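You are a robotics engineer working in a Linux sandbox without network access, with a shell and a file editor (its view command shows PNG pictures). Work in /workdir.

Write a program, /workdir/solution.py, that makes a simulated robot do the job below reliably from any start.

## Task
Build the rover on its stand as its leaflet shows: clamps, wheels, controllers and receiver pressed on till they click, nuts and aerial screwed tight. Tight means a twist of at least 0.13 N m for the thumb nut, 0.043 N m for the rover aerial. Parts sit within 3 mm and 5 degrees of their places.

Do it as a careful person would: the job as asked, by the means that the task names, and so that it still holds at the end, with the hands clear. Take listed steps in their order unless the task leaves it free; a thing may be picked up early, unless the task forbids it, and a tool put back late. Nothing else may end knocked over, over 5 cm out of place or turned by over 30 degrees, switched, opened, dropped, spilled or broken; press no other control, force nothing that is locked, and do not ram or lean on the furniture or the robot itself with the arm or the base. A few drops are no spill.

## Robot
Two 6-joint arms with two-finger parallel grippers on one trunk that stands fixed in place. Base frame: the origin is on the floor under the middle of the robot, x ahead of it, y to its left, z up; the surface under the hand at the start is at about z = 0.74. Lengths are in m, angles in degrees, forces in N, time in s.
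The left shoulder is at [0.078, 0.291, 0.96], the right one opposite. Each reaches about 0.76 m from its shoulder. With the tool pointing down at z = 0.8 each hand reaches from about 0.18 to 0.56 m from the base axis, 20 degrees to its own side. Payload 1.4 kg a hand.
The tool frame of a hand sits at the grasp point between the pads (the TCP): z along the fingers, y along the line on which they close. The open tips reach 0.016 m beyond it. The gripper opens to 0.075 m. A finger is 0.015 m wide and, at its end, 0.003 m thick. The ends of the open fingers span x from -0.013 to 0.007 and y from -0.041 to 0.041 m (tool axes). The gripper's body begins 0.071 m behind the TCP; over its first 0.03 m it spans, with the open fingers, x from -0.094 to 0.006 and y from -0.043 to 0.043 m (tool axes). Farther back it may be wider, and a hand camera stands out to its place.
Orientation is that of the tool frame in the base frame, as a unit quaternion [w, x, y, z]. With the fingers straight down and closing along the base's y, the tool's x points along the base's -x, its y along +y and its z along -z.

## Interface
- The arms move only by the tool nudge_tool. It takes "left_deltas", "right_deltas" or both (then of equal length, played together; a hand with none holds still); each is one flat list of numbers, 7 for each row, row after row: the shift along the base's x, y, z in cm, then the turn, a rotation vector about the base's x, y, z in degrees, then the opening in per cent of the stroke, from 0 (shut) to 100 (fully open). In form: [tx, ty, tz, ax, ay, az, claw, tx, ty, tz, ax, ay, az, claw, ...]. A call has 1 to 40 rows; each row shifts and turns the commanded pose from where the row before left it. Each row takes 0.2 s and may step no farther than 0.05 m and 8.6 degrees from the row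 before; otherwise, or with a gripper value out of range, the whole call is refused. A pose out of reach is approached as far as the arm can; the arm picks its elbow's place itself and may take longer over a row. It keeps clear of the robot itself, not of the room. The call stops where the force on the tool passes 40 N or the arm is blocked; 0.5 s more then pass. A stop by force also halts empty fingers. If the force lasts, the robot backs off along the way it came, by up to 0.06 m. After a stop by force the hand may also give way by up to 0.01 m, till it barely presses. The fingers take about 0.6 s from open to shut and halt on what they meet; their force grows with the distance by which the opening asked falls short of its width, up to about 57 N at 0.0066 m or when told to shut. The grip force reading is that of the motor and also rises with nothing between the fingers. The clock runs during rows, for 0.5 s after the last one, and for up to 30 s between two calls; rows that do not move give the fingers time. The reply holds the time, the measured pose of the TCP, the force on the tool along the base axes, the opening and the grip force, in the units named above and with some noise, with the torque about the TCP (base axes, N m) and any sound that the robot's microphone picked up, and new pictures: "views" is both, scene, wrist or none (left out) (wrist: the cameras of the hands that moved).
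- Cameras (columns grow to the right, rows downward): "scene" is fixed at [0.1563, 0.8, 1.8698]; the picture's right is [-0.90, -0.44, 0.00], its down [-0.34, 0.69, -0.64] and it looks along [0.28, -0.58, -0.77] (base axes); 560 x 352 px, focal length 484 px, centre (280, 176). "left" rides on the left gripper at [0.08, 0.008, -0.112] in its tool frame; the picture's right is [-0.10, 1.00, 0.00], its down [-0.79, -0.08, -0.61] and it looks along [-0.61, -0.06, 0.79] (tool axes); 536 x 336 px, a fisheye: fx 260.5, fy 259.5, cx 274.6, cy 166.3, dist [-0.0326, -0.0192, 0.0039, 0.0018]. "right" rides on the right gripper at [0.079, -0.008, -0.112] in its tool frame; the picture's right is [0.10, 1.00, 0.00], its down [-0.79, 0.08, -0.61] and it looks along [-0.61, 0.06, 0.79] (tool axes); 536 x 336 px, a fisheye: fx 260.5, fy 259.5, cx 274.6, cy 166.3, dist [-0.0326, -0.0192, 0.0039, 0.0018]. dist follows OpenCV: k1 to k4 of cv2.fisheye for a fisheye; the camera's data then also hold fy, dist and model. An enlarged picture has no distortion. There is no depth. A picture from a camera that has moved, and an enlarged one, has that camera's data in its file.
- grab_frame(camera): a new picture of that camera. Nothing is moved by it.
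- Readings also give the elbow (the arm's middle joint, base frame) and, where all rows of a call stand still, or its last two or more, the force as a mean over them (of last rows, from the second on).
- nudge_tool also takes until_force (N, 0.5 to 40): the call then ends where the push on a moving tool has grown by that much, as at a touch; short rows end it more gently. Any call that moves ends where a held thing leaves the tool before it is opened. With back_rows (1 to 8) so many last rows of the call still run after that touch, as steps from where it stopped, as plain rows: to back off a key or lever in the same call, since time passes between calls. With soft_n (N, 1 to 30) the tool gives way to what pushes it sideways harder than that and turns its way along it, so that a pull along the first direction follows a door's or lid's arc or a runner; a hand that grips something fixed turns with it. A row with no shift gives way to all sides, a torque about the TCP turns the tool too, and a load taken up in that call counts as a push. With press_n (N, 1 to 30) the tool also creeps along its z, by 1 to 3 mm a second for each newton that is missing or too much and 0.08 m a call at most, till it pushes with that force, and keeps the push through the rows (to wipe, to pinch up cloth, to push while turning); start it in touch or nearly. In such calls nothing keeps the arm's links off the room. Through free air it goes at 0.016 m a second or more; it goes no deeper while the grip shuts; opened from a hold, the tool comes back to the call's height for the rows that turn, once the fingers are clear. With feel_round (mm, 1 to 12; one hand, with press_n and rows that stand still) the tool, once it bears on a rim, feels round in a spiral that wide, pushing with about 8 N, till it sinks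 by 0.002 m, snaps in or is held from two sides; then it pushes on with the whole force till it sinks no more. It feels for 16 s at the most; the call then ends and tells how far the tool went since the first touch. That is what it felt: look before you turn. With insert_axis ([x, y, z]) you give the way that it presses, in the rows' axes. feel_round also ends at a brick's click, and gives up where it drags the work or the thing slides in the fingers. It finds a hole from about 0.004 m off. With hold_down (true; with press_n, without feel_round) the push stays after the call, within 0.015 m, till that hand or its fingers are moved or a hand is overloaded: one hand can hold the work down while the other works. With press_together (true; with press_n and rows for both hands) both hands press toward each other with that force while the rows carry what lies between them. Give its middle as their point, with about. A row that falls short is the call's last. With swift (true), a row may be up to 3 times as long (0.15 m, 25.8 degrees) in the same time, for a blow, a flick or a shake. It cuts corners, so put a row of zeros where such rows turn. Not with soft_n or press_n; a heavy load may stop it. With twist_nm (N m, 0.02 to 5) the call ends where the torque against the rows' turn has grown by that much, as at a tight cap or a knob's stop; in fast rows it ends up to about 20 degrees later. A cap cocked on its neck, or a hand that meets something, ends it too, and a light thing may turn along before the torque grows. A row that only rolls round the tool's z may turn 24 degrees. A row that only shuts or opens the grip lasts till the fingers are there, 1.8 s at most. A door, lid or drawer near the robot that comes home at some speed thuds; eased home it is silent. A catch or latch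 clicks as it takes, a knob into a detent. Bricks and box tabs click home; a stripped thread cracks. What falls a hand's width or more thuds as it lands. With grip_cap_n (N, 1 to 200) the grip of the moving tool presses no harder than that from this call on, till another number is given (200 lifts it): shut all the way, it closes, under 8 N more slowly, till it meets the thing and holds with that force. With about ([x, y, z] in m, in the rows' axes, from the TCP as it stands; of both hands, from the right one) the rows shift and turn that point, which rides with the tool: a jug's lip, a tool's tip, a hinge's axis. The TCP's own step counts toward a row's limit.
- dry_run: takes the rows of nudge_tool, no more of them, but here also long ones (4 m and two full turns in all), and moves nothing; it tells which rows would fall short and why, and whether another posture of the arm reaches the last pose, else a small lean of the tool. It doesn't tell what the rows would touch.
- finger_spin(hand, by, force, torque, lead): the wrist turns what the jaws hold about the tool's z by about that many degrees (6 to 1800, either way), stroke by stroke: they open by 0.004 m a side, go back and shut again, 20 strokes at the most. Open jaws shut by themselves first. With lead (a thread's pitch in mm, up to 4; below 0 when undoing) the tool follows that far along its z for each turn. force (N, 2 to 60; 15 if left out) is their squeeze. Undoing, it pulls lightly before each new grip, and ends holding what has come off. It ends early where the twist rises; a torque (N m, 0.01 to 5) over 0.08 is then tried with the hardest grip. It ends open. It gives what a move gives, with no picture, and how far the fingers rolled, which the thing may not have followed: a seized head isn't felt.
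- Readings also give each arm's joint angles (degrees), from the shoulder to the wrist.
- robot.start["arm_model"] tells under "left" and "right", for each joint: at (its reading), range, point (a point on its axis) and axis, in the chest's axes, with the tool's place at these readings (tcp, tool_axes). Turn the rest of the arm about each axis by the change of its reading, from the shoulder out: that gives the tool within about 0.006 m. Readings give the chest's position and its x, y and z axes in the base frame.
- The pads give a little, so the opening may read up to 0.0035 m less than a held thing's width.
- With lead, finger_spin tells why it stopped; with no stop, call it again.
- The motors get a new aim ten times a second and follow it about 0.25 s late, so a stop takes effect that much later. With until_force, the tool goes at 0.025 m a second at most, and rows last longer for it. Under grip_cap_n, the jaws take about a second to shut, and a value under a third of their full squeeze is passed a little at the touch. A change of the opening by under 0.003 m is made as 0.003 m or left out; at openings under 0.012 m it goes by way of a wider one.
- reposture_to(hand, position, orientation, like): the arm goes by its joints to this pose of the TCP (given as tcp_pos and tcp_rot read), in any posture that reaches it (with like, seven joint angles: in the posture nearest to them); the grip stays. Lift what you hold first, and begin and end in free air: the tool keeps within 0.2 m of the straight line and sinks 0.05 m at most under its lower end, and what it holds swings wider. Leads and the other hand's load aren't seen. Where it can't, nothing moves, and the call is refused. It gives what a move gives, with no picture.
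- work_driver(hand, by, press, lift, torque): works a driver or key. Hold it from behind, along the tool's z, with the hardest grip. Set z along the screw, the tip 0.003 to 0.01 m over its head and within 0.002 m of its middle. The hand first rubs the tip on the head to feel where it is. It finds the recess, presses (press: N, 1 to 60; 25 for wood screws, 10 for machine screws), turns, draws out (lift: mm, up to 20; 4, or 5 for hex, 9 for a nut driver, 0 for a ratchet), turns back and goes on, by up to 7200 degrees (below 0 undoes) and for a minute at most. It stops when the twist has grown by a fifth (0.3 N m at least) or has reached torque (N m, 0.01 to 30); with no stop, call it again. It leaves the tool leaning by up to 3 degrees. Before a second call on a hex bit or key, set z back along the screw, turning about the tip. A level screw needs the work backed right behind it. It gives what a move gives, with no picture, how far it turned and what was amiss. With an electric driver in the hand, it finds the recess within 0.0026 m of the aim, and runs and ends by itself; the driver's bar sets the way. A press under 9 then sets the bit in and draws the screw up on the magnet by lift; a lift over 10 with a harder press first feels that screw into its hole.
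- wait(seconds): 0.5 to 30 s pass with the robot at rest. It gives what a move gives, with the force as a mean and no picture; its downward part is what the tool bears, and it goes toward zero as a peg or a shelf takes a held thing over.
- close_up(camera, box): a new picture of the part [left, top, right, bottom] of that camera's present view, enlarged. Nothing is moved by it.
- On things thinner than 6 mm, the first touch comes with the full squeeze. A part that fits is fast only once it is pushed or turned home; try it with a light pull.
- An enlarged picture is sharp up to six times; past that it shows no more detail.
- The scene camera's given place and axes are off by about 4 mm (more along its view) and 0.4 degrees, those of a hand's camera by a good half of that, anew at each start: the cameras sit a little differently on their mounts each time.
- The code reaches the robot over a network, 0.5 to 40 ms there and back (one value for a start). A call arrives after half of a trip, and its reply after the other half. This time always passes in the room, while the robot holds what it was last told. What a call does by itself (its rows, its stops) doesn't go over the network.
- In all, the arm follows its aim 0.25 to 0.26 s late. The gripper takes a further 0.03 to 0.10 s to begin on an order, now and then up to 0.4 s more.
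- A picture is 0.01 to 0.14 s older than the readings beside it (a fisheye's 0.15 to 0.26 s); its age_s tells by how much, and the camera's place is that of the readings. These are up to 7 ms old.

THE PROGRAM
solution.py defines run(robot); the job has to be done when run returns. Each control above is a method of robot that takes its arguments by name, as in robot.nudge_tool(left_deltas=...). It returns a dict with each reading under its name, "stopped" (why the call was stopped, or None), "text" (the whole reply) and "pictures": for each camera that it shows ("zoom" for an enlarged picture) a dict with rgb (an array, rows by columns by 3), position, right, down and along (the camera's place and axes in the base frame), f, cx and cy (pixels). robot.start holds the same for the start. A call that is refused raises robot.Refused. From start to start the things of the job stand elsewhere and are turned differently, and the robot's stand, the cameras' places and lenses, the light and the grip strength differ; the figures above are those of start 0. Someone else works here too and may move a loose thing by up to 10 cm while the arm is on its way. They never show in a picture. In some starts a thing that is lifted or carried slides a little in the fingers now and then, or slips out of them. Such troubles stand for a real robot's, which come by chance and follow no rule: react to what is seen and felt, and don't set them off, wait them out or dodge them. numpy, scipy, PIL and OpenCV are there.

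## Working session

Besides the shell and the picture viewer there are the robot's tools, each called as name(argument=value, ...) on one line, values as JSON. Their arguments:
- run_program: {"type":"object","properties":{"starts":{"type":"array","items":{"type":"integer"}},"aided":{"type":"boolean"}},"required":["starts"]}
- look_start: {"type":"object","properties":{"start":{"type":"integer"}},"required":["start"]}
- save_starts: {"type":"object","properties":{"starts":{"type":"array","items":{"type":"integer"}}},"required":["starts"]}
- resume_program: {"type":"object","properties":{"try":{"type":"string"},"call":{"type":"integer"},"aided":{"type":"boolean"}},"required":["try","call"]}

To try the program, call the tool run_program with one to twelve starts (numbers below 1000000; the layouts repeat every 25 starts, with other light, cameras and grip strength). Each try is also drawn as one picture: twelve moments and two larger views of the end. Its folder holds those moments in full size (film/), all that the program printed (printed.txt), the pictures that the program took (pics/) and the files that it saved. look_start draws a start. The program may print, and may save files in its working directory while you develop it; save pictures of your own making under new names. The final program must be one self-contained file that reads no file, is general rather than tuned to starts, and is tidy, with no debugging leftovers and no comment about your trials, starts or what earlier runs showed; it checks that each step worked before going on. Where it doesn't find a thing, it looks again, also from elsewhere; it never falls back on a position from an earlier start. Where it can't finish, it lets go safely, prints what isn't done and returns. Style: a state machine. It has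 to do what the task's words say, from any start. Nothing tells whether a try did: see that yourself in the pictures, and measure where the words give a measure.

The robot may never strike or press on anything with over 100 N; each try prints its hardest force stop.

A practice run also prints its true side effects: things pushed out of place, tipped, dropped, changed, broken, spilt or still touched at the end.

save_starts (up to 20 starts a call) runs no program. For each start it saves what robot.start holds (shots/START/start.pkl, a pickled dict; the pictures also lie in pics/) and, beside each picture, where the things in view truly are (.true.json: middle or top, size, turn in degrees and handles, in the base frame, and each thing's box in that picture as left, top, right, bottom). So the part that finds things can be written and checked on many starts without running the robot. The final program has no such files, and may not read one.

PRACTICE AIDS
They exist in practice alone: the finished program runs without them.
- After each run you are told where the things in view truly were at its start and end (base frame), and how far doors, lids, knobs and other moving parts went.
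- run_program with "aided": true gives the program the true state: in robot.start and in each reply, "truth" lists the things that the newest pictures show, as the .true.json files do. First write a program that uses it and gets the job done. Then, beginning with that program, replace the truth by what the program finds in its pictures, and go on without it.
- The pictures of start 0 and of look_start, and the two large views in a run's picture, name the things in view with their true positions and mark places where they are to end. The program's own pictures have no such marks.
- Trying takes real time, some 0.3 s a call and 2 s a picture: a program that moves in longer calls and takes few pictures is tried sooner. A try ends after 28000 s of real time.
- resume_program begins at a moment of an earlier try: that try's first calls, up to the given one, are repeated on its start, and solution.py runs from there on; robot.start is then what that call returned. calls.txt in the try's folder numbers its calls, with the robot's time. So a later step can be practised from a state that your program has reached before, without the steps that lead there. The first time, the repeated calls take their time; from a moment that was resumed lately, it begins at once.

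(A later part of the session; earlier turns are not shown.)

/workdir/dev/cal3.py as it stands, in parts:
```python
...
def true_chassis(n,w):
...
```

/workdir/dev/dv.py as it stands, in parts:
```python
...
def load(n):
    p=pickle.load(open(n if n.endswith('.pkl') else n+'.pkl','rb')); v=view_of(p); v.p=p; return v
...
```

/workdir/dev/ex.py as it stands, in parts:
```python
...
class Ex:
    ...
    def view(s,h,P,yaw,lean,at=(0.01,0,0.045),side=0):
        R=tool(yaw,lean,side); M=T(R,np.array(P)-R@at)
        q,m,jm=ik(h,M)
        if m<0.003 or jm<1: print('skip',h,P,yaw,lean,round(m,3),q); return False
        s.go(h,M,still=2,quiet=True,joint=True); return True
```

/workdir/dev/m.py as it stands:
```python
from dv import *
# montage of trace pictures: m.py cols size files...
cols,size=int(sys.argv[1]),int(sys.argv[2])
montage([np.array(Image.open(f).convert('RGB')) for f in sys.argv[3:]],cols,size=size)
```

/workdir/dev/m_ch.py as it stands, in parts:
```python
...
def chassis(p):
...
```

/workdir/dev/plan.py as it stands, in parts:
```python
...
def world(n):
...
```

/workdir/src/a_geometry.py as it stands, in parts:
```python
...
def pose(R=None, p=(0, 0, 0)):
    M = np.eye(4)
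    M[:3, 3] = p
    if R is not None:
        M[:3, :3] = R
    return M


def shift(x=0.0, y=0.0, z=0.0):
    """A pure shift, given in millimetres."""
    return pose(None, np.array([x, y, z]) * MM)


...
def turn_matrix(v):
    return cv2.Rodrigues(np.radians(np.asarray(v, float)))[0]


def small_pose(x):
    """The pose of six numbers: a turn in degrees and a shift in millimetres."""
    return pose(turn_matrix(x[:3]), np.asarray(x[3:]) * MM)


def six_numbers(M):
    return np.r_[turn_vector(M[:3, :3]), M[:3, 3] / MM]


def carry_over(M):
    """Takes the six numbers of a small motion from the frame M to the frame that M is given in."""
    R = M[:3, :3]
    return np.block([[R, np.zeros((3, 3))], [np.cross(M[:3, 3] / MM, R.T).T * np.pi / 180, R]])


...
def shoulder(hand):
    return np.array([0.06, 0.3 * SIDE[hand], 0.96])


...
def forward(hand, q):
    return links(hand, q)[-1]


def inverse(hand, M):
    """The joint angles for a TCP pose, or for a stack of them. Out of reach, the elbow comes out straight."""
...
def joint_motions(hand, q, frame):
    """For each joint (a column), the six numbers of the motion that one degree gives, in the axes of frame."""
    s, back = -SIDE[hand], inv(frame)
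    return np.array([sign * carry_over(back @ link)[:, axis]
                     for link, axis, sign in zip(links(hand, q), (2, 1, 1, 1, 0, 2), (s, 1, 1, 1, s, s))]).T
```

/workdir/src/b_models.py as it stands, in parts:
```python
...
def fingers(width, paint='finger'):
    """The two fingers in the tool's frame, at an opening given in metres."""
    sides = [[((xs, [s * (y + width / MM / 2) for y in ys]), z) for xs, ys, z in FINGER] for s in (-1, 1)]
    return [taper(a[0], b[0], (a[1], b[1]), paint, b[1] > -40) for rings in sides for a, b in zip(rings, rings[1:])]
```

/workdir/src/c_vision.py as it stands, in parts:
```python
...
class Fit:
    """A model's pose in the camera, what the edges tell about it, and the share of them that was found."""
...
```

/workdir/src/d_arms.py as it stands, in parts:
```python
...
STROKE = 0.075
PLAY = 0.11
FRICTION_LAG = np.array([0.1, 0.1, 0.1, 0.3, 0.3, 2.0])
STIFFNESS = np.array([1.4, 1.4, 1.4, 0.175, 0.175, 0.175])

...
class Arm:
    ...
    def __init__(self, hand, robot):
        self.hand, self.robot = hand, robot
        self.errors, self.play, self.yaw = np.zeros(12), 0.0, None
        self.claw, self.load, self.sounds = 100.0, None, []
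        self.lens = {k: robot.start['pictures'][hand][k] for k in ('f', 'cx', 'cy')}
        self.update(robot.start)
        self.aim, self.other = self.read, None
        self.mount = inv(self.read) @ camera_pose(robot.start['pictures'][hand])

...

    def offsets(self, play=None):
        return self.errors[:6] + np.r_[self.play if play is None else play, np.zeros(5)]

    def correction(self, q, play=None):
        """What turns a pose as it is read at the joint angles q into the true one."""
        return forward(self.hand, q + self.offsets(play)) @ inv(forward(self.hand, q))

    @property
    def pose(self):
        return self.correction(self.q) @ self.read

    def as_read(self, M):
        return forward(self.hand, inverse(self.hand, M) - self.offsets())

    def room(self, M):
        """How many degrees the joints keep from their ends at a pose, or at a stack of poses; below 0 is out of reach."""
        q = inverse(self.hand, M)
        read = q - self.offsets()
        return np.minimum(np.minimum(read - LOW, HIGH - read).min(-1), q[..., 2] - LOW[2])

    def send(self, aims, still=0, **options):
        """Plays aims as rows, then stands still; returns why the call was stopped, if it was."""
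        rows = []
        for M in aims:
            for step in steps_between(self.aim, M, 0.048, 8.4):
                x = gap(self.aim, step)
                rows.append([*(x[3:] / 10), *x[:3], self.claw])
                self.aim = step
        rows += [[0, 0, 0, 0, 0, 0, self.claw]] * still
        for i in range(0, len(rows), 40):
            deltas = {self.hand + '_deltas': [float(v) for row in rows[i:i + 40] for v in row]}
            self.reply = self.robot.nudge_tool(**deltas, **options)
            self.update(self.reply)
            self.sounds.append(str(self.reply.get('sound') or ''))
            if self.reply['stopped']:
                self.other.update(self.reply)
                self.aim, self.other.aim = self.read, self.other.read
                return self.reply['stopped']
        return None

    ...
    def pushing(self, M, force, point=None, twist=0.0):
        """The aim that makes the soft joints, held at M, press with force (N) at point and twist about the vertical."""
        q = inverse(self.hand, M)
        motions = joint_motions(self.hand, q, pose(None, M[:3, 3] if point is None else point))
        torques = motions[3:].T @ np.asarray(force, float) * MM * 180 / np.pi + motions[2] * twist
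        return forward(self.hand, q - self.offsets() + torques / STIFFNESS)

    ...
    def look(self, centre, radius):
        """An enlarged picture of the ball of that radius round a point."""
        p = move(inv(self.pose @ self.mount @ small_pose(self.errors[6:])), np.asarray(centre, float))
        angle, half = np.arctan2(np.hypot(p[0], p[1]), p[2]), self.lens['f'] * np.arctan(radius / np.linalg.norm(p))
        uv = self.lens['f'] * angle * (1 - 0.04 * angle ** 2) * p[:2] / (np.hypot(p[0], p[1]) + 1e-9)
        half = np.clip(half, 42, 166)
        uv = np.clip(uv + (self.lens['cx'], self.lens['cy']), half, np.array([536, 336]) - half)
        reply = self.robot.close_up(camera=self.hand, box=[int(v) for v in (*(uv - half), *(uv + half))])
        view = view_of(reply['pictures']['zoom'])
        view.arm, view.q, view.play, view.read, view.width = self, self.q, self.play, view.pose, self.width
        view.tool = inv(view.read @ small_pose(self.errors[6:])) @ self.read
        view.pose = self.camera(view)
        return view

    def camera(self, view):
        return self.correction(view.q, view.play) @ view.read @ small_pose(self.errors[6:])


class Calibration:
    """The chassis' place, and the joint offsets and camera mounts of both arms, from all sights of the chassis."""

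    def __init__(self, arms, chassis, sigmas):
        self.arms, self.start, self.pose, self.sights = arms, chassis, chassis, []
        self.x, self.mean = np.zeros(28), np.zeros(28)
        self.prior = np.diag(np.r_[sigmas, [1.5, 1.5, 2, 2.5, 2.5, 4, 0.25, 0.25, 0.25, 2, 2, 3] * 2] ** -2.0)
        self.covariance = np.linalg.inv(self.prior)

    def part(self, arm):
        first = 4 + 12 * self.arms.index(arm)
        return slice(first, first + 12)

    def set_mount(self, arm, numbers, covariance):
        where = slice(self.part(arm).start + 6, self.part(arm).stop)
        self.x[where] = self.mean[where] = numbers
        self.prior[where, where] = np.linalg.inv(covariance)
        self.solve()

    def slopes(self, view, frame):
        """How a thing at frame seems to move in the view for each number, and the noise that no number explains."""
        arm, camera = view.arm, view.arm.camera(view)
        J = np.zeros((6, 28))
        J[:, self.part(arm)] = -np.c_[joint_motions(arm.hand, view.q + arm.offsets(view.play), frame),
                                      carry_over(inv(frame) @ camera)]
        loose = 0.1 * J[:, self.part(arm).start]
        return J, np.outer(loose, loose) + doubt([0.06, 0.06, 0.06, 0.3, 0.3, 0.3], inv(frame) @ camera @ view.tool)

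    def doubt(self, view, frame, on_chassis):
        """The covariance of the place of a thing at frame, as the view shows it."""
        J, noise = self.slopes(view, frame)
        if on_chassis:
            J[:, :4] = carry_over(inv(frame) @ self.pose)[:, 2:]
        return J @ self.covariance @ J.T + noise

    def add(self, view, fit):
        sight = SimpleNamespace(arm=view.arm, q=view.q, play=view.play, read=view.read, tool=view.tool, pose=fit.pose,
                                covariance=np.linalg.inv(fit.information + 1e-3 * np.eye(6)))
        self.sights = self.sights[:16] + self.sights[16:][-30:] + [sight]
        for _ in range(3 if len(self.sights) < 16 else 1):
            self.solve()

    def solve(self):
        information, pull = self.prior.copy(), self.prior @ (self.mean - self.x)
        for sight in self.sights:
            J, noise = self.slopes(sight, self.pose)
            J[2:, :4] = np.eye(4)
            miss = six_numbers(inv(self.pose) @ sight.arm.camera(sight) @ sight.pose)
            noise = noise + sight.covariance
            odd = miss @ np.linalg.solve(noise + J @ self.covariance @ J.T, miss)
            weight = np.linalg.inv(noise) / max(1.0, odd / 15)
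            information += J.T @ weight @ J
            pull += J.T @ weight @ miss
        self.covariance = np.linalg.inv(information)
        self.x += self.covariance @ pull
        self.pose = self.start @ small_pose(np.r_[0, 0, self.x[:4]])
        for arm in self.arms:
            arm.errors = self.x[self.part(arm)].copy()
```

```bash
cd /workdir/dev; cat > cal4.py <<'EOF'
from cal3 import *
def data(n,run='011'):
    C,res=true_chassis(n,world(n))
    w=pickle.load(open(glob.glob(f'/workdir/runs/{run}_start{n}/ck/*')[0],'rb')); out=[]
    for s in w.calibration.sights:
        a=s.arm; e=w.calibration.mean[w.calibration.part(a)][6:]
        tool=C@inv(s.pose)@inv(a.mount@small_pose(e)); read=s.read@inv(a.mount)
        out.append((a.hand,s.q,read,tool,s.play))
    return C,out
if __name__=='__main__':
  for n in (3,5,10):
    for h,q,read,tool,p in data(n)[1]: print(n,h[0],q.round(0),gap(read,tool),'tool',six_numbers(inv(read)@tool),'fk',(forward(h,q)[:3,3]-read[:3,3])*1000)
EOF
python cal4.py
```

```text
3 l [29. 41. 72. 42. 90.  0.] [-1.39  2.09 -0.06 -0.64  6.5  -3.88] tool [ 2.03  1.18 -0.89  4.95  5.42  1.96] fk [-0.41  0.23  0.21]
3 l [ 36.  37.  82.  36.  95. -65.] [-1.25  2.45 -0.17 -0.57  7.75 -7.48] tool [ 2.18 -1.49 -0.8   8.34 -4.62  5.05] fk [-0.11  0.94  0.16]
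3 l [ 51.  51.  64.  44. 137.  -5.] [ -0.51   2.39  -0.3    2.44   8.76 -11.85] tool [ 2.24  0.9   0.47  8.93 -2.54 11.7 ] fk [-0.73  0.52 -0.17]
3 l [ 30.  19. 129. -24.  93.  -0.] [-0.66  1.54 -1.74 -1.66  4.95 -6.58] tool [ 2.2   0.97 -0.13  7.69  3.33  0.49] fk [-0.72  0.88 -0.87]
3 l [ 9. 49. 67. 43. 48.  6.] [-2.35  1.67  0.1   0.09  5.69  3.52] tool [ 2.34  0.5  -1.61 -0.65  1.74 -6.42] fk [-0.1   0.74  0.57]
3 l [25. 36. 83. 35. 90. 65.] [-1.46  2.08 -0.06 -0.14  5.87 -2.22] tool [-0.31  2.36 -0.9  -3.36  5.23  0.89] fk [0.25 0.26 0.82]
3 l [30. 64. 26. 74. 93.  0.] [-1.64  2.21  0.39  0.42  6.68 -4.28] tool [ 2.32  1.13 -1.04  4.1   5.82  3.53] fk [-0.51  0.09  0.57]
3 r [34. 52. 52. 51. 90. -0.] [-0.76  0.33 -0.68 -0.42 -5.67 -1.58] tool [ 0.69  0.69  0.42  3.84 -4.48 -0.05] fk [-1.22 -0.12  0.19]
3 r [29. 46. 67. 42. 88. 66.] [-0.98  0.48 -0.51 -1.37 -3.63 -1.84] tool [ 1.12 -0.35  0.23 -0.9  -4.18  0.31] fk [-0.59  0.08  0.58]
3 r [14. 60. 49. 50. 46.  8.] [-0.67  0.57 -0.75 -1.1  -3.73 -1.61] tool [ 0.76  0.05  0.87  2.   -3.24 -1.79] fk [-0.21 -1.11  0.02]
3 r [ 34.  26. 118. -20.  89.   0.] [-0.76  0.44 -0.75 -1.2  -5.97 -3.44] tool [ 0.85  0.78  0.1   5.23 -4.31 -1.72] fk [-0.82 -0.78 -0.05]
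3 r [ 54.  61.  47.  51. 134.  -7.] [-1.02  0.16 -0.5   0.61 -4.52 -2.15] tool [ 0.51  0.93 -0.42  4.02 -1.26  2.78] fk [-1.24  0.59  0.34]
3 r [ 39.  45.  68.  41.  92. -65.] [-0.74  0.39 -0.44 -1.76 -4.65 -1.81] tool [-0.51  0.77  0.23  4.23  3.18 -0.15] fk [-1.05 -0.73  0.8 ]
3 r [34. 52. 52. 50. 90.  0.] [-0.74  0.38 -0.46 -1.25 -4.15 -1.5 ] tool [ 0.56  0.73  0.24  3.67 -2.75 -0.13] fk [-0.56 -0.15  1.15]
5 l [43. 56. 54. 30. 90.  0.] [ 3.24  0.74 -0.77  0.78  9.27 -9.18] tool [-0.94  2.75  1.8  10.3   7.33  3.33] fk [-0.99 -0.25  0.62]
5 l [ 49.  58.  49.  35.  92. -63.] [ 3.34  0.59 -0.85  2.72  8.79 -8.91] tool [ 2.14  2.04  1.87 11.02 -4.84  4.36] fk [-1.    0.3   0.62]
5 l [ 62.  73.  28.  38. 137. -10.] [ 4.44  0.63 -0.71  3.06  7.61 -8.91] tool [-0.35  1.86  4.12 10.04  0.11  6.79] fk [-0.32 -0.27  0.48]
5 l [ 44.  42.  90. -10.  90.   2.] [  3.48   0.39  -0.57   0.38   7.23 -12.45] tool [-0.79  2.69  2.17 12.88  5.92  2.53] fk [-0.77  0.27  0.73]
5 l [26. 71. 32. 36. 42. 15.] [  1.85   0.66  -0.48  -1.15   5.62 -10.03] tool [-1.18  1.63 -0.21  7.1   9.11  0.17] fk [-0.03  0.58  0.69]
5 l [39. 58. 50. 34. 87. 68.] [  3.17   0.97  -0.82   0.09   8.39 -10.65] tool [-3.    0.16  1.62 -2.36 12.39  4.97] fk [-0.04 -0.25  0.82]
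5 l [44. 56. 54. 28. 90.  2.] [  3.29   0.74  -0.74   1.46   9.61 -10.27] tool [-0.96  2.8   1.77 10.8   8.35  3.7 ] fk [-0.52 -0.45  0.95]
5 r [16. 32. 87. 36. 90.  0.] [-0.81 -2.46  1.8  -2.31 -0.49  4.61] tool [ 0.55 -2.17 -2.23  0.21  0.13 -5.17] fk [-0.23 -0.32  0.31]
5 r [ 8. 29. 96. 33. 87. 66.] [-1.16 -2.24  2.03 -3.59  1.43  4.41] tool [-1.54 -1.3  -2.53  2.57 -0.42 -5.25] fk [-0.27  0.25  0.73]
5 r [-9. 42. 82. 41. 44.  5.] [-1.46 -3.38  1.46 -3.11 -2.19  1.34] tool [ 0.36 -1.34 -3.72  2.21 -0.61 -3.31] fk [-0.02 -0.55  0.49]
5 r [ 14.  14. 138. -25.  90.   2.] [-1.34 -2.63  1.01 -4.64 -1.78  7.43] tool [ 0.26 -2.23 -2.17 -3.01 -0.45 -8.41] fk [-0.72 -0.8  -0.15]
5 r [ 36.  42.  82.  41. 134.  -1.] [-0.3  -1.17  1.59 -4.92  2.48  3.12] tool [ 0.51 -1.78 -0.74  1.54  0.98 -6.06] fk [-0.62 -0.18  0.48]
5 r [ 20.  28.  96.  33.  92. -63.] [-0.11 -2.46  2.15 -1.75  2.29  5.63] tool [ 2.13 -1.04 -2.25 -2.85 -0.03 -5.64] fk [-0.36  0.2   0.46]
5 r [14. 57. 39. 75. 90.  2.] [-0.26 -2.42  2.32 -1.64  1.33  1.9 ] tool [ 0.42 -2.3  -2.41  1.05  1.65 -2.06] fk [-0.09 -0.69  0.66]
10 l [36. 53. 52. 44. 90.  0.] [  2.2    3.74   2.08   1.16  13.47 -10.56] tool [-0.68  4.31 -2.02 11.32 11.6   5.62] fk [-0.66 -0.57  1.39]
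10 l [ 43.  54.  51.  46.  92. -66.] [  2.38   3.48   2.03   3.17  15.66 -13.25] tool [ 3.7   2.12 -1.94 17.79 -7.23  7.89] fk [-1.53 -0.13  0.  ]
10 l [ 57.  63.  44.  43. 135. -10.] [  2.62   2.     1.38   8.47  13.65 -12.16] tool [ 0.13  3.29  1.41 12.9   2.97 15.19] fk [-0.69 -0.55  0.58]
10 l [ 38.  31. 110. -20.  90.  -1.] [  1.86   4.02   1.22   4.96   8.67 -18.59] tool [-0.43  4.32 -1.51 17.05  9.44  8.09] fk [-1.08 -0.33  0.79]
10 l [19. 63. 44. 42. 45.  8.] [ 1.5   5.2   1.57  0.13  8.31 -8.63] tool [-0.89  2.64 -4.9   5.3  10.66 -1.32] fk [-0.49  0.41  0.41]
10 l [34. 54. 51. 46. 88. 64.] [  2.16   4.08   2.16   3.08  13.25 -11.76] tool [-4.36  1.37 -2.26 -7.46 14.51  7.57] fk [-0.54  0.11  0.67]
10 l [38. 53. 53. 40. 90. -1.] [  2.24   3.79   2.03   2.23  13.84 -12.25] tool [-0.56  4.37 -2.02 12.69 12.03  6.4 ] fk [-0.32 -0.25  0.7 ]
10 r [26. 39. 75. 41. 90.  0.] [-0.28 -7.2   2.25 -4.24  9.03 12.05] tool [  2.14  -6.35  -3.48  -5.23   9.98 -10.85] fk [-0.12 -0.77  0.14]
10 r [17. 37. 83. 42. 85. 68.] [-0.9  -7.38  2.74 -6.22  7.76 10.34] tool [ -5.24  -4.31  -4.09   9.44   3.61 -10.18] fk [-0.24  0.2   0.33]
10 r [ 1. 50. 68. 49. 43.  8.] [-2.34 -8.92  2.04 -8.05  0.31  0.18] tool [ 1.32 -4.43 -8.23  7.96  0.65 -1.07] fk [ 0.08 -0.42  0.05]
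10 r [ 22.  19. 130. -18.  88.   3.] [-0.86 -7.56  0.84 -9.1   3.29 21.  ] tool [  1.41  -6.66  -3.49 -10.55   7.68 -19.09] fk [-0.5  -0.26 -0.38]
10 r [ 43.  49.  70.  48. 133.  -2.] [  1.22  -4.82   2.02 -10.8   14.05   9.25] tool [  2.11  -4.81   1.12  -3.99   6.9  -18.33] fk [-0.14 -0.17  0.39]
10 r [ 28.  35.  86.  41.  91. -62.] [ 0.47 -7.19  2.7  -3.43 11.8  13.44] tool [  6.75  -1.43  -3.39 -13.54   0.02 -12.18] fk [ 0.43 -0.5   0.1 ]
10 r [22. 59. 36. 76. 88.  3.] [ 0.46 -7.4   3.28  0.94 10.59  8.44] tool [ 1.49 -7.02 -3.79 -5.43  9.99 -7.4 ] fk [-0.04 -0.2   0.63]
```

```bash
cd /workdir/dev; cat > cal5.py <<'EOF'
from cal4 import *
from scipy.optimize import least_squares
def fk2(h,q,p):
    s=SIDE[h]; q=q+p['e']; L=p['len']*MM
    steps=[pose(turn_matrix([*p['tilt'],0])@rz(-s*q[0]),shoulder(h)+p['base']*MM),pose(ry(q[1]),(0.02,0,0)),pose(ry(q[2]),(0,0,UPPER+L[0])),pose(ry(q[3]),(-ELBOW_STEP,0,FORE+L[1])),pose(rx(-s*(q[4]-90)),(0,0,WRIST+L[2])),pose(rz(-s*q[5])),pose(None,(CRANK,0,HAND))]
    return functools.reduce(np.matmul,steps)@small_pose(np.r_[p['trot'],p['tool']])
SZ=dict(e=6,base=3,tool=3,len=3,tilt=2,trot=3,scale=6,play=1)
def fit(rows,keys,show=False):
    def unpack(x):
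        p={k:np.zeros(n) for k,n in SZ.items()}; i=0
        for k in keys: p[k]=x[i:i+SZ[k]]; i+=SZ[k]
        return p
    def res(x,raw=False):
        p=unpack(x); out=[]
        for h,q,read,tool,play in rows:
            q=inverse(h,read); M=fk2(h,q+np.r_[play*(1+p['play'][0]),np.zeros(5)]+p['scale']*(q-[30,45,70,30,90,0])/100,p)
            out.append(gap(M,tool))
        out=np.array(out)
        return out if raw else np.r_[(out/[.1,.1,.1,.4,.4,.4]).ravel(),x/30]
    r=least_squares(res,np.zeros(sum(SZ[k] for k in keys))); o=res(r.x,True)
    print('  ',keys,'rot %.2f pos %.2f'%(np.sqrt((o[:,:3]**2).mean()),np.sqrt((o[:,3:]**2).mean())),r.x.round(1))
    if show: print(o)
if __name__=='__main__':
  for n in (3,5,10):
    D=data(n)[1]
    for h in SIDE:
        print(n,h)
        for keys in (['e'],['e','base'],['e','tool'],['e','len'],['e','base','tool']): fit([d for d in D if d[0]==h],keys)
EOF
python cal5.py
```

```text
3 left
   ['e'] rot 0.24 pos 1.02 [-1.4  0.4  0.1  0.7 -2.9 -0.4]
   ['e', 'base'] rot 0.17 pos 0.91 [-0.7  0.2  0.4  0.6 -2.6  0.1  3.7  4.9  0. ]
   ['e', 'tool'] rot 0.26 pos 0.74 [-1.5  0.5  0.1  0.6 -2.9 -0.6 -0.1 -1.5 -0.6]
   ['e', 'len'] rot 0.24 pos 0.98 [-1.4  0.6  0.   0.5 -2.9 -0.4 -0.1  0.7 -2. ]
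   ['e', 'base', 'tool'] rot 0.17 pos 0.59 [-0.8  0.2  0.4  0.6 -2.6  0.   4.7  5.1 -1.2  0.2 -1.8 -1.2]
3 right
   ['e'] rot 0.13 pos 0.62 [-0.3 -0.1  0.5  0.4  0.5  0.1]
   ['e', 'base'] rot 0.11 pos 0.59 [-0.5  0.1  0.4  0.2  0.4 -0.1 -1.8  1.8  1.7]
   ['e', 'tool'] rot 0.11 pos 0.36 [-0.3  0.2  0.2  0.4  0.5  0.  -0.1  0.9 -1.8]
   ['e', 'len'] rot 0.13 pos 0.59 [-0.3 -0.1  0.6  0.3  0.5  0.1  0.5  0.2 -0.8]
   ['e', 'base', 'tool'] rot 0.10 pos 0.29 [-0.5 -0.   0.4  0.4  0.4 -0.2 -0.5  2.2 -1.2 -0.1  0.8 -2.1]
5 left
   ['e'] rot 0.15 pos 1.06 [-0.3  1.4 -1.6  2.9  0.6 -2.1]
   ['e', 'base'] rot 0.13 pos 0.80 [-0.3  1.3 -0.1  1.6  0.6 -2.1  1.3 -1.5  6. ]
   ['e', 'tool'] rot 0.15 pos 0.96 [-0.4  1.4 -1.5  2.8  0.6 -2.2 -0.6 -1.  -0.2]
   ['e', 'len'] rot 0.13 pos 0.67 [-0.3  1.5 -0.9  2.1  0.6 -2.1  3.1  1.7 -4.7]
   ['e', 'base', 'tool'] rot 0.13 pos 0.49 [-0.3  1.  -0.1  1.9  0.6 -2.1  3.6 -2.6  2.3  0.6 -1.1 -2.6]
5 right
   ['e'] rot 0.14 pos 2.07 [ 0.4 -2.2  3.1 -3.   0.5 -1.9]
   ['e', 'base'] rot 0.13 pos 0.55 [  0.4  -0.1   0.1  -2.2   0.5  -2.  -10.3  -2.1   1.4]
   ['e', 'tool'] rot 0.14 pos 1.62 [ 0.4 -1.3  2.3 -3.1  0.5 -2.   1.9  0.8 -4.6]
   ['e', 'len'] rot 0.13 pos 1.57 [ 0.4  0.1  0.5 -2.9  0.5 -1.9 -5.6 -4.7 -7.8]
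   ['e', 'base', 'tool'] rot 0.12 pos 0.30 [ 0.3 -0.1  0.1 -2.2  0.5 -2.  -9.1 -2.1  0.6  0.6  0.8 -1.6]
10 left
   ['e'] rot 0.24 pos 1.73 [-1.2  3.  -4.1  5.2 -0.1  0.9]
   ['e', 'base'] rot 0.12 pos 0.57 [-0.7  0.9 -0.8  4.3  0.1  1.3  9.5 -0.8 -2.2]
   ['e', 'tool'] rot 0.23 pos 1.55 [-1.2  2.3 -3.2  5.  -0.1  0.9 -1.6 -0.4  2.4]
   ['e', 'len'] rot 0.20 pos 0.82 [-1.2  1.8 -2.   4.6 -0.1  0.9  2.1  4.3 -0.4]
   ['e', 'base', 'tool'] rot 0.12 pos 0.48 [-0.7  0.8 -0.9  4.4  0.1  1.3 10.2 -1.  -4.  -0.2 -0.6 -1. ]
10 right
   ['e'] rot 0.45 pos 4.41 [ 2.  -5.7  8.4 -9.1  2.4 -1.9]
   ['e', 'base'] rot 0.12 pos 1.08 [  0.3  -1.2   1.6  -7.    1.8  -3.2 -25.8   3.8   2.2]
   ['e', 'tool'] rot 0.43 pos 3.70 [ 1.9 -3.8  6.7 -9.3  2.4 -2.   3.6  1.2 -9.4]
   ['e', 'len'] rot 0.42 pos 3.38 [ 2.  -2.6  4.2 -8.2  2.4 -1.9 -8.6 -8.4 -6.4]
   ['e', 'base', 'tool'] rot 0.12 pos 0.86 [  0.3  -1.2   1.6  -7.    1.9  -3.3 -23.9   4.3  -0.2   0.6   0.6  -3. ]
```

```bash
cd /workdir/dev; cat > cal6.py <<'EOF'
from cal5 import *
sets=[]
for n in (3,5,10):
    D=data(n)[1]; st=pickle.load(open(f'/workdir/shots/{n}/start.pkl','rb'))
    for h in SIDE: sets.append((n,h,[d for d in D if d[0]==h],np.delete(np.array(st[h+'_joint angles']),2)))
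def P(x,k):
    p={key:np.zeros(m) for key,m in SZ.items()}; s=SIDE[sets[k][1]]
    p['tool']=x[:3]*[1,s,1]; p['len']=x[3:6]; p['trot']=x[6:9]*[s,1,s]; p['play']=x[9:10]; y=x[10+9*k:19+9*k]; p['e']=y[:6]; p['base']=y[6:9]; return p
def res(x,raw=False):
    out=[]
    for k,(n,h,rows,q0) in enumerate(sets):
        p=P(x,k)
        for _,q,read,tool,play in rows: out.append(gap(fk2(h,inverse(h,read)+np.r_[play*(1+p['play'][0]),np.zeros(5)],p),tool))
    out=np.array(out)
    return out if raw else np.r_[(out/[.1,.1,.1,.4,.4,.4]).ravel(),x/30]
r=least_squares(res,np.zeros(10+54),loss='soft_l1'); o=res(r.x,True); print(r.x[:10],np.sqrt((o**2).mean(0)))
for k,(n,h,rows,q0) in enumerate(sets):
    p=P(r.x,k); z={key:v*0 for key,v in p.items()}; z['tool']=p['tool']; z['len']=p['len']
    print(n,h,p['e'],p['base'],'at start',gap(fk2(h,q0,z),fk2(h,q0,p))[3:],q0)
print(o.round(1)[-14:])
EOF
python cal6.py
```

```text
[-0.2  -0.04 -5.09 -2.37 -3.39 -0.23 -0.13 -0.18  0.86  0.07] [0.1  0.08 0.12 0.52 0.41 0.76]
3 left [-0.74  0.13  0.6   0.6  -2.65  0.96] [10.52  1.35 -3.88] at start [ 4.77 -0.98 -5.07] [26.6  7.8 95.  77.2 90.  26.5]
3 right [-0.55 -0.06  0.68  0.3   0.31  0.69] [ 5.37  5.86 -2.52] at start [ 0.11  5.37 -4.43] [-26.6   5.   98.9  75.8  90.6 -26.6]
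5 left [-0.25  0.76  0.25  1.9   0.56 -1.23] [ 9.45 -7.33 -0.49] at start [ 5.15  1.21 -3.94] [41.7 12.  90.  77.8 90.1 41.7]
5 right [ 0.34 -0.23  0.38 -2.2   0.39 -1.14] [-3.08 -0.83 -2.28] at start [ 3.06 -6.3  -3.61] [-40.3   4.6  89.3  85.8  90.5 -40.1]
10 left [-0.64  0.77 -0.7   4.41  0.07  2.24] [16.87 -4.98 -6.36] at start [ 5.22  2.45 -3.71] [26.4  7.8 90.1 81.4 90.1 26.4]
10 right [ 0.36 -1.04  1.86 -7.31  1.75 -2.36] [-18.75   5.63   0.06] at start [-0.86 -9.49 -4.95] [-28.6   4.7  99.5  75.5  90.5 -28.4]
[[ 0.1 -0.   0.   0.1  0.4  0.3]
 [ 0.  -0.1  0.1 -0.  -0.9 -0.1]
 [-0.1 -0.1 -0.2  1.  -0.3 -0.6]
 [ 0.  -0.  -0.2  0.1  0.1  0.1]
 [ 0.1  0.  -0.  -1.3 -0.   0.7]
 [-0.   0.   0.1 -0.6  0.8 -0.2]
 [ 0.   0.  -0.   0.1 -0.1 -0.1]
 [-0.4  0.1 -0.  -0.5  0.6 -0.3]
 [ 0.  -0.1 -0.  -0.5  0.3  0.3]
 [-0.1  0.   0.1 -1.2 -1.2 -0.1]
 [ 0.1  0.1  0.1  1.3 -0.3 -0. ]
 [-0.   0.1 -0.1 -0.1 -0.1 -0.5]
 [-0.2 -0.1 -0.2  0.4 -0.   0. ]
 [ 0.2 -0.2  0.   1.1  0.3  3.3]]
```

```bash
cd /workdir; cp -r src /tmp/src_old; cd dev; python - <<'EOF'
from cal4 import *
S={}
for n in (3,5,10):
    w=pickle.load(open(glob.glob(f'/workdir/runs/011_start{n}/ck/*')[0],'rb'))
    for a in w.arms:
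        S[n,a.hand]=dict(mean=w.calibration.mean[w.calibration.part(a)][6:],C=w.calibration.start,sights=[{k:v for k,v in vars(s).items() if k!='arm'} for s in w.calibration.sights if s.arm is a])
pickle.dump(S,open('sights.pkl','wb'))
EOF
cd ..; python - <<'EOF'
s=open('src/d_arms.py').read()
i=s.index("class Calibration:")
s=s[:i]+'''class Calibration:
    """What one arm misreads: six joint offsets, a shift of its base, and six numbers for its camera's mount."""

    def __init__(self, hand):
        self.hand, self.sights = hand, []
        self.x, self.mean = np.zeros(15), np.zeros(15)
        self.covariance = np.diag(np.array([1, 1.2, 1.2, 3.5, 2.5, 3, 8, 8, 4, 0.25, 0.25, 0.25, 2, 2, 3]) ** 2)
        hidden = np.eye(15)
        hidden[6:9, :6] = -joint_motions(hand, HOME, pose(None, forward(hand, HOME)[:3, 3]))[3:]
        self.covariance = hidden @ self.covariance @ hidden.T
        self.prior = np.linalg.inv(self.covariance)

    def offsets(self, play):
        return self.x[:6] + np.r_[play, np.zeros(5)]

    @property
    def base(self):
        return shift(*self.x[6:9])

    @property
    def mount(self):
        return small_pose(self.x[9:])

    def correction(self, q, play):
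        """What turns a pose as it is read at the joint angles q into the true one."""
        return self.base @ forward(self.hand, q + self.offsets(play)) @ inv(forward(self.hand, q))

    def camera(self, view):
        return self.correction(view.q, view.play) @ view.read @ self.mount

    def set_mount(self, numbers, covariance):
        self.x[9:] = self.mean[9:] = numbers
        self.prior[9:, 9:] = np.linalg.inv(covariance)
        self.solve()

    def slopes(self, view, frame):
        """How a thing at frame seems to move in the view for each number, and the noise that no number explains."""
        camera = inv(frame) @ self.camera(view)
        J = -np.c_[joint_motions(self.hand, view.q + self.offsets(view.play), inv(self.base) @ frame),
                   carry_over(inv(frame))[:, 3:], carry_over(camera)]
        return J, 0.005 * np.outer(J[:, 0], J[:, 0]) + doubt([0.07, 0.07, 0.07, 0.35, 0.35, 0.35], camera @ view.tool)

    def doubt(self, view, frame):
        """The covariance of where the view shows a thing that stands at frame."""
        J, noise = self.slopes(view, frame)
        return J @ self.covariance @ J.T + noise

    def add(self, view, frame, fit):
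        """Learns from the sight of a thing whose place is known."""
        sight = SimpleNamespace(q=view.q, play=view.play, read=view.read, tool=view.tool, frame=frame, pose=fit.pose,
                                covariance=np.linalg.inv(fit.information + 1e-3 * np.eye(6)))
        self.sights = self.sights[:8] + self.sights[8:][-14:] + [sight]
        for _ in range(3 if len(self.sights) < 8 else 1):
            self.solve()

    def solve(self):
        information, pull = self.prior.copy(), self.prior @ (self.mean - self.x)
        for sight in self.sights:
            J, noise = self.slopes(sight, sight.frame)
            miss = six_numbers(inv(sight.frame) @ self.camera(sight) @ sight.pose)
            noise = noise + sight.covariance
            odd = miss @ np.linalg.solve(noise + J @ self.covariance @ J.T, miss)
            weight = np.linalg.inv(noise) / max(1.0, odd / 15)
            information += J.T @ weight @ J
            pull += J.T @ weight @ miss
        self.covariance = np.linalg.inv(information)
        self.x = self.x + self.covariance @ pull
'''
s=s.replace("PLAY = 0.11\n","PLAY = 0.11\nHOME = np.array([0, 10, 90, 80, 90, 0.0])\n")
s=s.replace("self.errors, self.play, self.yaw = np.zeros(12), 0.0, None","self.calibration, self.play, self.yaw = Calibration(hand), 0.0, None")
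a=s.index("    def offsets(self, play=None):"); b=s.index("    def send(")
s=s[:a]+'''    @property
    def pose(self):
        return self.calibration.correction(self.q, self.play) @ self.read

    def joints(self, M):
        """The joint readings at which the tool truly stands at a pose, or at each of a stack of poses."""
        return inverse(self.hand, inv(self.calibration.base) @ M) - self.calibration.offsets(self.play)

    def at(self, q):
        return self.calibration.base @ forward(self.hand, q + self.calibration.offsets(self.play))

    def as_read(self, M):
        return forward(self.hand, self.joints(M))

    def room(self, M):
        """How many degrees the joints keep from their ends at a pose, or at a stack of poses; below 0 is out of reach."""
        q = self.joints(M)
        return np.minimum(np.minimum(q - LOW, HIGH - q).min(-1), q[..., 2] + self.calibration.x[2] - LOW[2])

'''+s[b:]
s=s.replace('''        q = inverse(self.hand, M)
        motions = joint_motions(self.hand, q, pose(None, M[:3, 3] if point is None else point))''','''        q, at = self.joints(M), inv(self.calibration.base) @ pose(None, M[:3, 3] if point is None else point)
        motions = joint_motions(self.hand, q + self.calibration.offsets(self.play), at)''')
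s=s.replace("return forward(self.hand, q - self.offsets() + torques / STIFFNESS)","return forward(self.hand, q + torques / STIFFNESS)")
s=s.replace("self.mount @ small_pose(self.errors[6:])","self.mount @ self.calibration.mount")
s=s.replace("view.tool = inv(view.read @ small_pose(self.errors[6:])) @ self.read\n        view.pose = self.camera(view)","view.tool = inv(view.read @ self.calibration.mount) @ self.read\n        view.pose = self.calibration.camera(view)")
s=s.replace('''
    def camera(self, view):
        return self.correction(view.q, view.play) @ view.read @ small_pose(self.errors[6:])
''','')
open('src/d_arms.py','w').write(s)
EOF
cat > dev/cal7.py <<'EOF'
from dv import *
from d_arms import *
S=pickle.load(open('sights.pkl','rb'))
for (n,h),d in S.items():
    c=Calibration(h); c.set_mount(d['mean'],doubt([0.15,0.15,0.15,0.3,0.3,0.6])); C=d['C']
    pre=[]
    for s in d['sights']:
        v=SimpleNamespace(**s); pre.append(six_numbers(inv(C)@c.camera(v)@v.pose)); c.add(v,C,Fit(v.pose,np.linalg.inv(v.covariance)))
    post=np.array([six_numbers(inv(C)@c.camera(s)@s.pose) for s in c.sights])
    print(n,h,c.x[:9].round(1),'mount change',(c.x[9:]-d['mean']).round(2),'rms',np.sqrt((post**2).mean(0)))
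    if n==10: print(np.array(pre).round(1)); print(np.sqrt(np.diag(c.covariance)))
EOF
cd dev; python cal7.py
```

```text
3 left [-1.   0.2  0.5  0.7 -2.7  0.3 -2.8 15.2 -0.4] mount change [-0.26 -0.16  0.32 -0.64 -0.14 -0.35] rms [0.15 0.14 0.14 0.32 0.35 0.65]
3 right [-0.4  0.   0.5  0.4  0.3 -0.  -6.8 13.1  0.7] mount change [-0.18  0.06 -0.16  0.3   0.25 -0.73] rms [0.08 0.04 0.09 0.33 0.41 0.43]
5 left [-0.1  1.1 -0.1  1.9  0.5 -2.  14.  11.   3.9] mount change [-0.12 -0.06  0.2  -0.36  0.02 -1.24] rms [0.09 0.12 0.15 0.43 0.9  0.57]
5 right [ 0.  -0.1  0.2 -2.1  0.3 -1.8 -0.7 11.7  1.3] mount change [-0.14 -0.03 -0.25  0.34  0.03 -0.88] rms [0.11 0.04 0.03 0.26 0.26 0.3 ]
10 left [-1.4  0.9 -0.8  4.4 -0.1  1.4 16.9  2.2 -2.6] mount change [-0.15  0.08  0.22 -0.23  0.09 -0.46] rms [0.09 0.08 0.11 0.46 0.54 0.5 ]
[[ -2.2  -3.7  -2.7  -8.1 -26.6  14.9]
 [  0.2  -0.1   0.1   0.2   0.7   0.9]
 [ -0.1  -0.    0.2  -0.1   1.1   2.4]
 [ -0.1  -0.1   0.1  -1.5   1.1   0.9]
 [ -0.2  -0.1  -0.1   1.3  -1.3  -0.2]
 [ -0.1   0.   -0.1  -0.1  -0.8  -0.4]
 [ -0.1  -0.   -0.   -0.1  -0.1  -0. ]]
[0.1  0.2  0.2  0.18 0.08 0.15 0.71 0.82 1.36 0.06 0.08 0.11 0.24 0.25 0.39]
10 right [  0.9  -0.6   0.9  -6.9   1.8  -3.2 -13.5   6.4   2.6] mount change [ 0.02  0.05 -0.09  0.18  0.03 -1.01] rms [0.17 0.14 0.06 1.25 0.84 1.57]
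[[  0.3   7.2  -3.  -22.8 -19.4 -17.2]
 [ -0.1   0.1   0.   -1.3  -0.7  -1.8]
 [  0.1  -0.5  -0.1   0.2   0.6   0.4]
 [ -0.4   0.1  -0.2   2.    1.   -0.9]
 [ -0.    0.   -0.1  -1.   -0.9   1. ]
 [ -0.    0.1   0.1  -0.8  -0.2  -0.3]
 [ -0.2   0.4  -0.1  -3.8  -2.2  -4.3]]
[0.1  0.18 0.23 0.19 0.08 0.14 0.66 0.8  1.11 0.07 0.08 0.11 0.25 0.25 0.39]
```

```bash
cd /workdir; python - <<'EOF'
s=open('src/d_arms.py').read()
i=s.index("class Calibration:")
s=s[:i]+'''class Calibration:
    """What one arm misreads: six joint offsets, a shift of its base, a turn of its camera and a shift of its tool."""

    def __init__(self, hand):
        self.hand, self.sights, self.x, self.camera_shift = hand, [], np.zeros(15), np.zeros(3)
        hidden = np.eye(15)
        hidden[6:9, :6] = -joint_motions(hand, HOME, pose(None, forward(hand, HOME)[:3, 3]))[3:]
        spread = hidden * [1, 1.2, 1.2, 3.5, 2.5, 3, 10, 10, 4, 0.25, 0.25, 0.25, 1, 1, 1.5]
        self.covariance = spread @ spread.T
        self.prior = np.linalg.inv(self.covariance)

    def offsets(self, play):
        return self.x[:6] + np.r_[play, np.zeros(5)]

    def ends(self):
        """The shifts of base and tool."""
        return shift(*self.x[6:9]), shift(*self.x[12:])

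    @property
    def mount(self):
        """The camera's error, as a motion in the tool's frame."""
        return pose(turn_matrix(self.x[9:12])) @ pose(None, self.camera_shift)

    def tool(self, state):
        """The true pose that goes with a reading."""
        base, tool = self.ends()
        return base @ forward(self.hand, state.q + self.offsets(state.play)) @ inv(forward(self.hand, state.q)) @ state.read @ tool

    def camera(self, view):
        return self.tool(view) @ self.mount @ view.local

    def slopes(self, view, frame):
        """How a thing at frame seems to move in the view for each number, and the noise that no number explains."""
        tool = inv(frame) @ self.tool(view)
        J = -np.c_[joint_motions(self.hand, view.q + self.offsets(view.play), inv(self.ends()[0]) @ frame),
                   carry_over(inv(frame))[:, 3:], carry_over(tool)]
        return J, 0.003 * np.outer(J[:, 0], J[:, 0]) + doubt([0.06, 0.06, 0.06, 0.3, 0.3, 0.3], tool)

    def doubt(self, view, frame):
        """The covariance of where the view shows a thing that stands at frame."""
        J, noise = self.slopes(view, frame)
        return J @ self.covariance @ J.T + noise

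    def add(self, view, frame, fit):
        """Learns from the sight of a thing whose place is known."""
        sight = SimpleNamespace(q=view.q, play=view.play, read=view.read, local=view.local, frame=frame, pose=fit.pose,
                                covariance=np.linalg.inv(fit.information + 1e-3 * np.eye(6)))
        self.sights = self.sights[:8] + self.sights[8:][-14:] + [sight]
        for _ in range(3 if len(self.sights) < 8 else 1):
            information, pull = self.prior.copy(), -self.prior @ self.x
            for sight in self.sights:
                J, noise = self.slopes(sight, sight.frame)
                miss = six_numbers(inv(sight.frame) @ self.camera(sight) @ sight.pose)
                noise = noise + sight.covariance
                odd = miss @ np.linalg.solve(noise + J @ self.covariance @ J.T, miss)
                weight = np.linalg.inv(noise) / max(1.0, odd / 15)
                information += J.T @ weight @ J
                pull += J.T @ weight @ miss
            self.covariance = np.linalg.inv(information)
            self.x = self.x + self.covariance @ pull
'''
a=s.index("    @property\n    def pose(self):"); b=s.index("    def as_read(")
s=s[:a]+'''    @property
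    def pose(self):
        return self.calibration.tool(self)

    def joints(self, M):
        """The joint readings at which the tool truly stands at a pose, or at each of a stack of poses."""
        base, tool = self.calibration.ends()
        return inverse(self.hand, inv(base) @ M @ inv(tool)) - self.calibration.offsets(self.play)

    def at(self, q):
        base, tool = self.calibration.ends()
        return base @ forward(self.hand, q + self.calibration.offsets(self.play)) @ tool

'''+s[b:]
s=s.replace("inv(self.calibration.base) @ pose(None, M","inv(self.calibration.ends()[0]) @ pose(None, M")
s=s.replace("self.mount @ self.calibration.mount","self.calibration.mount @ self.mount")
a=s.index("        view.arm, view.q"); b=s.index("        return view\n")
s=s[:a]+'''        view.arm, view.q, view.play, view.read, view.width = self, self.q, self.play, self.read, self.width
        view.local = inv(self.read) @ view.pose
        view.pose, view.tool = self.calibration.camera(view), inv(self.calibration.mount @ view.local)
'''+s[b:]
open('src/d_arms.py','w').write(s)
EOF
cat > dev/cal7.py <<'EOF'
from dv import *
from d_arms import *
S=pickle.load(open('sights.pkl','rb'))
for (n,h),d in S.items():
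    c=Calibration(h); C=d['C']
    f=pickle.load(open(sorted(glob.glob(f'/workdir/runs/011_start{n}/tr/*fingers.pkl'))[h=='right'],'rb'))
    c.camera_shift=(f['tool']@np.eye(4))[:3,:3].T@(f['tool'][:3,3]-f['fit'][:3,3])
    st=pickle.load(open(f'/workdir/shots/{n}/start.pkl','rb'))
    pre=[]
    for s in d['sights']:
        v=SimpleNamespace(**s); cam=v.read
        # tool as read = camera read @ E @ view.tool (E was the mount error at the time)
        k=len(pre); tr=pickle.load(open(sorted(glob.glob(f'/workdir/runs/011_start{n}/tr/*chassis.pkl'))[k+7*(h=='right')],'rb'))
        v.read=cam@small_pose(d['mean'])@v.tool; v.local=inv(v.read)@cam
        pre.append(six_numbers(inv(C)@c.camera(v)@v.pose)); c.add(v,C,Fit(v.pose,np.linalg.inv(v.covariance)))
    post=np.array([six_numbers(inv(C)@c.camera(s)@s.pose) for s in c.sights])
    print(n,h,c.x.round(1),c.camera_shift*1000,'rms',np.sqrt((post**2).mean(0)))
    if n==10: print(np.array(pre).round(1))
EOF
cd dev; python cal7.py; python m.py 2 536 ../runs/011_start10/tr/0048_chassis.jpg ../runs/011_start10/tr/0034_fingers.jpg
```

```text
3 left [-1.   0.3  0.4  0.7 -2.8  0.1 -2.5 15.3  0.4 -0.1 -0.3  0.1  0.2 -1.5 -0.8] [ 1.97 -1.06  1.81] rms [0.18 0.13 0.15 0.33 0.33 0.46]
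3 right [-0.5  0.1  0.3  0.5  0.3 -0.1 -6.4 13.2 -0.  -0.1 -0.3 -0.  -0.1  0.6 -2.1] [-0.13  1.02  0.9 ] rms [0.07 0.05 0.09 0.19 0.22 0.28]
5 left [-0.1  1.2 -0.2  2.   0.4 -2.1 15.  10.5  3.6 -0.2 -0.3  0.1  0.8 -0.7 -2.6] [-2.42  0.54  0.15] rms [0.11 0.12 0.15 0.61 0.65 0.37]
5 right [ 0.  -0.   0.1 -2.1  0.2 -2.  -0.4 11.6  1.3  0.2 -0.2 -0.   0.4  0.5 -1.5] [-0.71  0.35  2.44] rms [0.08 0.05 0.03 0.21 0.12 0.19]
10 left [-1.4  1.  -0.9  4.5 -0.2  1.3 17.2  2.1 -2.7 -0.2 -0.2  0.  -0.  -0.2 -1.2] [0.48 1.28 1.81] rms [0.1  0.08 0.11 0.55 0.42 0.39]
[[ -2.2  -3.7  -2.7  -8.  -26.6  14.9]
 [  0.2  -0.1   0.1   0.1   0.8   1. ]
 [  0.   -0.    0.3   0.1   1.3   2.2]
 [ -0.   -0.    0.2  -1.9   1.6   0.5]
 [ -0.1  -0.1  -0.    1.8  -0.7   0.2]
 [  0.    0.1  -0.1  -0.   -1.   -0.1]
 [ -0.1  -0.   -0.   -0.1  -0.1   0. ]]
10 right [  0.9  -0.5   0.8  -6.9   1.8  -3.2 -13.2   6.4   2.6  -0.1  -0.   -0.    0.8   0.3  -1.5] [2.17 0.87 1.2 ] rms [0.16 0.14 0.06 1.27 0.74 1.52]
[[  0.2   7.1  -3.  -22.7 -19.7 -17.1]
 [ -0.1   0.3   0.1  -1.6  -0.6  -1.8]
 [  0.2  -0.7  -0.2   0.1   0.4   1.2]
 [ -0.3   0.1  -0.2   1.1   0.6  -0.7]
 [ -0.    0.   -0.   -1.2  -0.9   0.8]
 [  0.    0.1   0.1  -0.4  -0.2  -0.1]
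 [ -0.2   0.3  -0.1  -3.8  -2.1  -4.2]]
```

View /tmp/a.png

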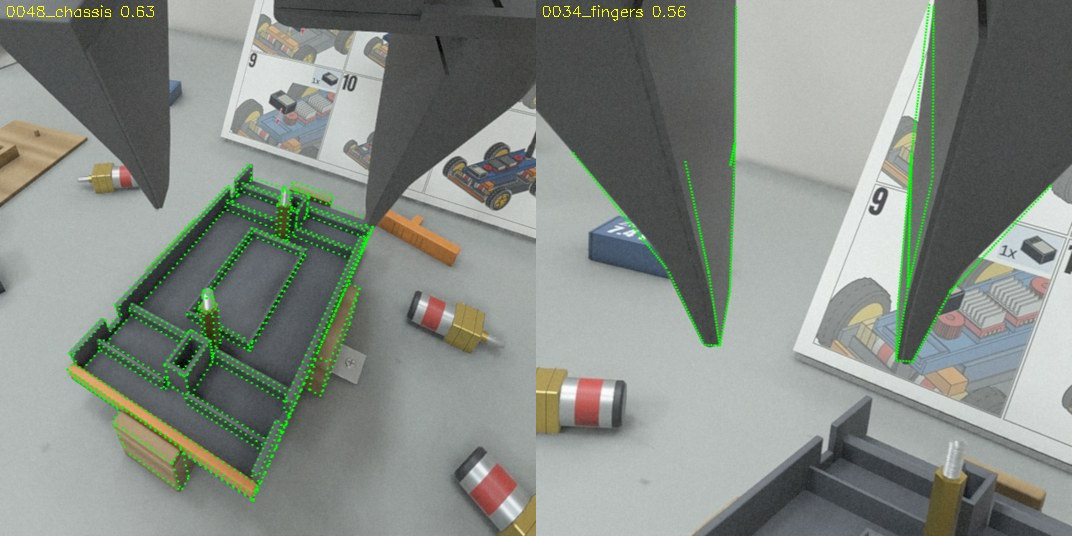

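```bash
cd /workdir/dev; sed -i "s/    if n==10: print(np.array(pre).round(1))/    for s in c.sights:\n        if h=='left' or n==10: print('     ',s.q.round(0),s.play,six_numbers(inv(c.tool(s))@C@inv(s.pose)@inv(c.mount@s.local)).round(2))/" cal7.py; python cal7.py | cut -c1-130 | grep -v "^. right"
```

```text
3 left [-1.   0.3  0.4  0.7 -2.8  0.1 -2.5 15.3  0.4 -0.1 -0.3  0.1  0.2 -1.5 -0.8] [ 1.97 -1.06  1.81] rms [0.18 0.13 0.15 0.33 0
      [29. 41. 72. 42. 90.  0.] -0.11 [-0.22  0.12  0.02 -0.18  0.07 -0.37]
      [ 36.  37.  82.  36.  95. -65.] -0.11 [-0.02  0.42 -0.01 -0.88  0.1  -0.09]
      [ 51.  51.  64.  44. 137.  -5.] -0.11 [-0.24 -0.18  0.08  0.4  -1.24  0.35]
      [ 30.  19. 129. -24.  93.  -0.] 0.11 [ 0.17 -0.07  0.26  0.14  0.62 -0.1 ]
      [ 9. 49. 67. 43. 48.  6.] 0.11 [ 0.01  0.09 -0.12 -0.91 -0.41 -0.54]
      [25. 36. 83. 35. 90. 65.] -0.11 [ 0.1  -0.05 -0.    0.82  0.24 -0.36]
      [30. 64. 26. 74. 93.  0.] -0.11 [-0.07  0.04 -0.13 -0.05  0.28  0.29]
5 left [-0.1  1.2 -0.2  2.   0.4 -2.1 15.  10.5  3.6 -0.2 -0.3  0.1  0.8 -0.7 -2.6] [-2.42  0.54  0.15] rms [0.11 0.12 0.15 0.61 0
      [43. 56. 54. 30. 90.  0.] -0.11 [-0.14 -0.02 -0.03 -0.52 -0.06 -0.18]
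      [ 49.  58.  49.  35.  92. -63.] -0.11 [-0.1   0.31 -0.06 -0.33  0.1  -0.21]
      [ 62.  73.  28.  38. 137. -10.] -0.11 [ 0.02 -0.33  0.03 -0.29 -1.12  0.75]
      [ 44.  42.  90. -10.  90.   2.] 0.11 [ 0.04 -0.05  0.13  0.3   0.25  0.07]
      [26. 71. 32. 36. 42. 15.] 0.11 [-0.05  0.2  -0.06  0.73 -0.61 -0.47]
      [39. 58. 50. 34. 87. 68.] -0.11 [ 0.09 -0.12 -0.03 -0.32  0.33 -0.14]
      [44. 56. 54. 28. 90.  2.] -0.11 [-0.04  0.07 -0.03 -0.04  0.31  0.15]
10 left [-1.4  1.  -0.9  4.5 -0.2  1.3 17.2  2.1 -2.7 -0.2 -0.2  0.  -0.  -0.2 -1.2] [0.48 1.28 1.81] rms [0.1  0.08 0.11 0.55 0.4
      [36. 53. 52. 44. 90.  0.] -0.08139323191482419 [-0.15  0.01 -0.01 -0.35  0.13 -0.46]
      [ 43.  54.  51.  46.  92. -66.] -0.11 [-0.09  0.23 -0.04 -0.18  0.03 -0.05]
      [ 57.  63.  44.  43. 135. -10.] -0.11 [-0.02 -0.2   0.01 -0.34 -0.73  0.95]
      [ 38.  31. 110. -20.  90.  -1.] 0.11 [ 0.14  0.01  0.11  0.01  0.07 -0.01]
      [19. 63. 44. 42. 45.  8.] 0.11 [-0.1   0.11 -0.02  0.82 -0.56 -0.33]
      [34. 54. 51. 46. 88. 64.] -0.11 [ 0.05 -0.1  -0.07 -0.22  0.38 -0.31]
      [38. 53. 53. 40. 90. -1.] -0.11 [-0.05  0.06 -0.01 -0.11  0.    0.03]
10 right [  0.9  -0.5   0.8  -6.9   1.8  -3.2 -13.2   6.4   2.6  -0.1  -0.   -0.    0.8   0.3  -1.5] [2.17 0.87 1.2 ] rms [0.16 0.
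      [26. 39. 75. 41. 90.  0.] -0.06253738787124576 [ 0.22  0.19 -0.14  0.29  0.72  0.21]
      [17. 37. 83. 42. 85. 68.] 0.11 [ 0.01 -0.13 -0.03  0.34  0.14 -0.45]
      [ 1. 50. 68. 49. 43.  8.] 0.11 [ 0.1   0.06  0.03  0.41  0.04 -0.57]
      [ 22.  19. 130. -18.  88.   3.] -0.11 [-0.13 -0.04  0.04 -0.19 -0.53  0.24]
      [ 43.  49.  70.  48. 133.  -2.] -0.11 [ 0.01 -0.08 -0.03 -0.26  0.32  0.76]
      [ 28.  35.  86.  41.  91. -62.] 0.11 [ 0.09  0.08  0.07 -0.26  0.15  0.15]
      [22. 59. 36. 76. 88.  3.] 0.11 [-0.08 -0.4  -0.03 -3.6   0.33 -2.79]
```

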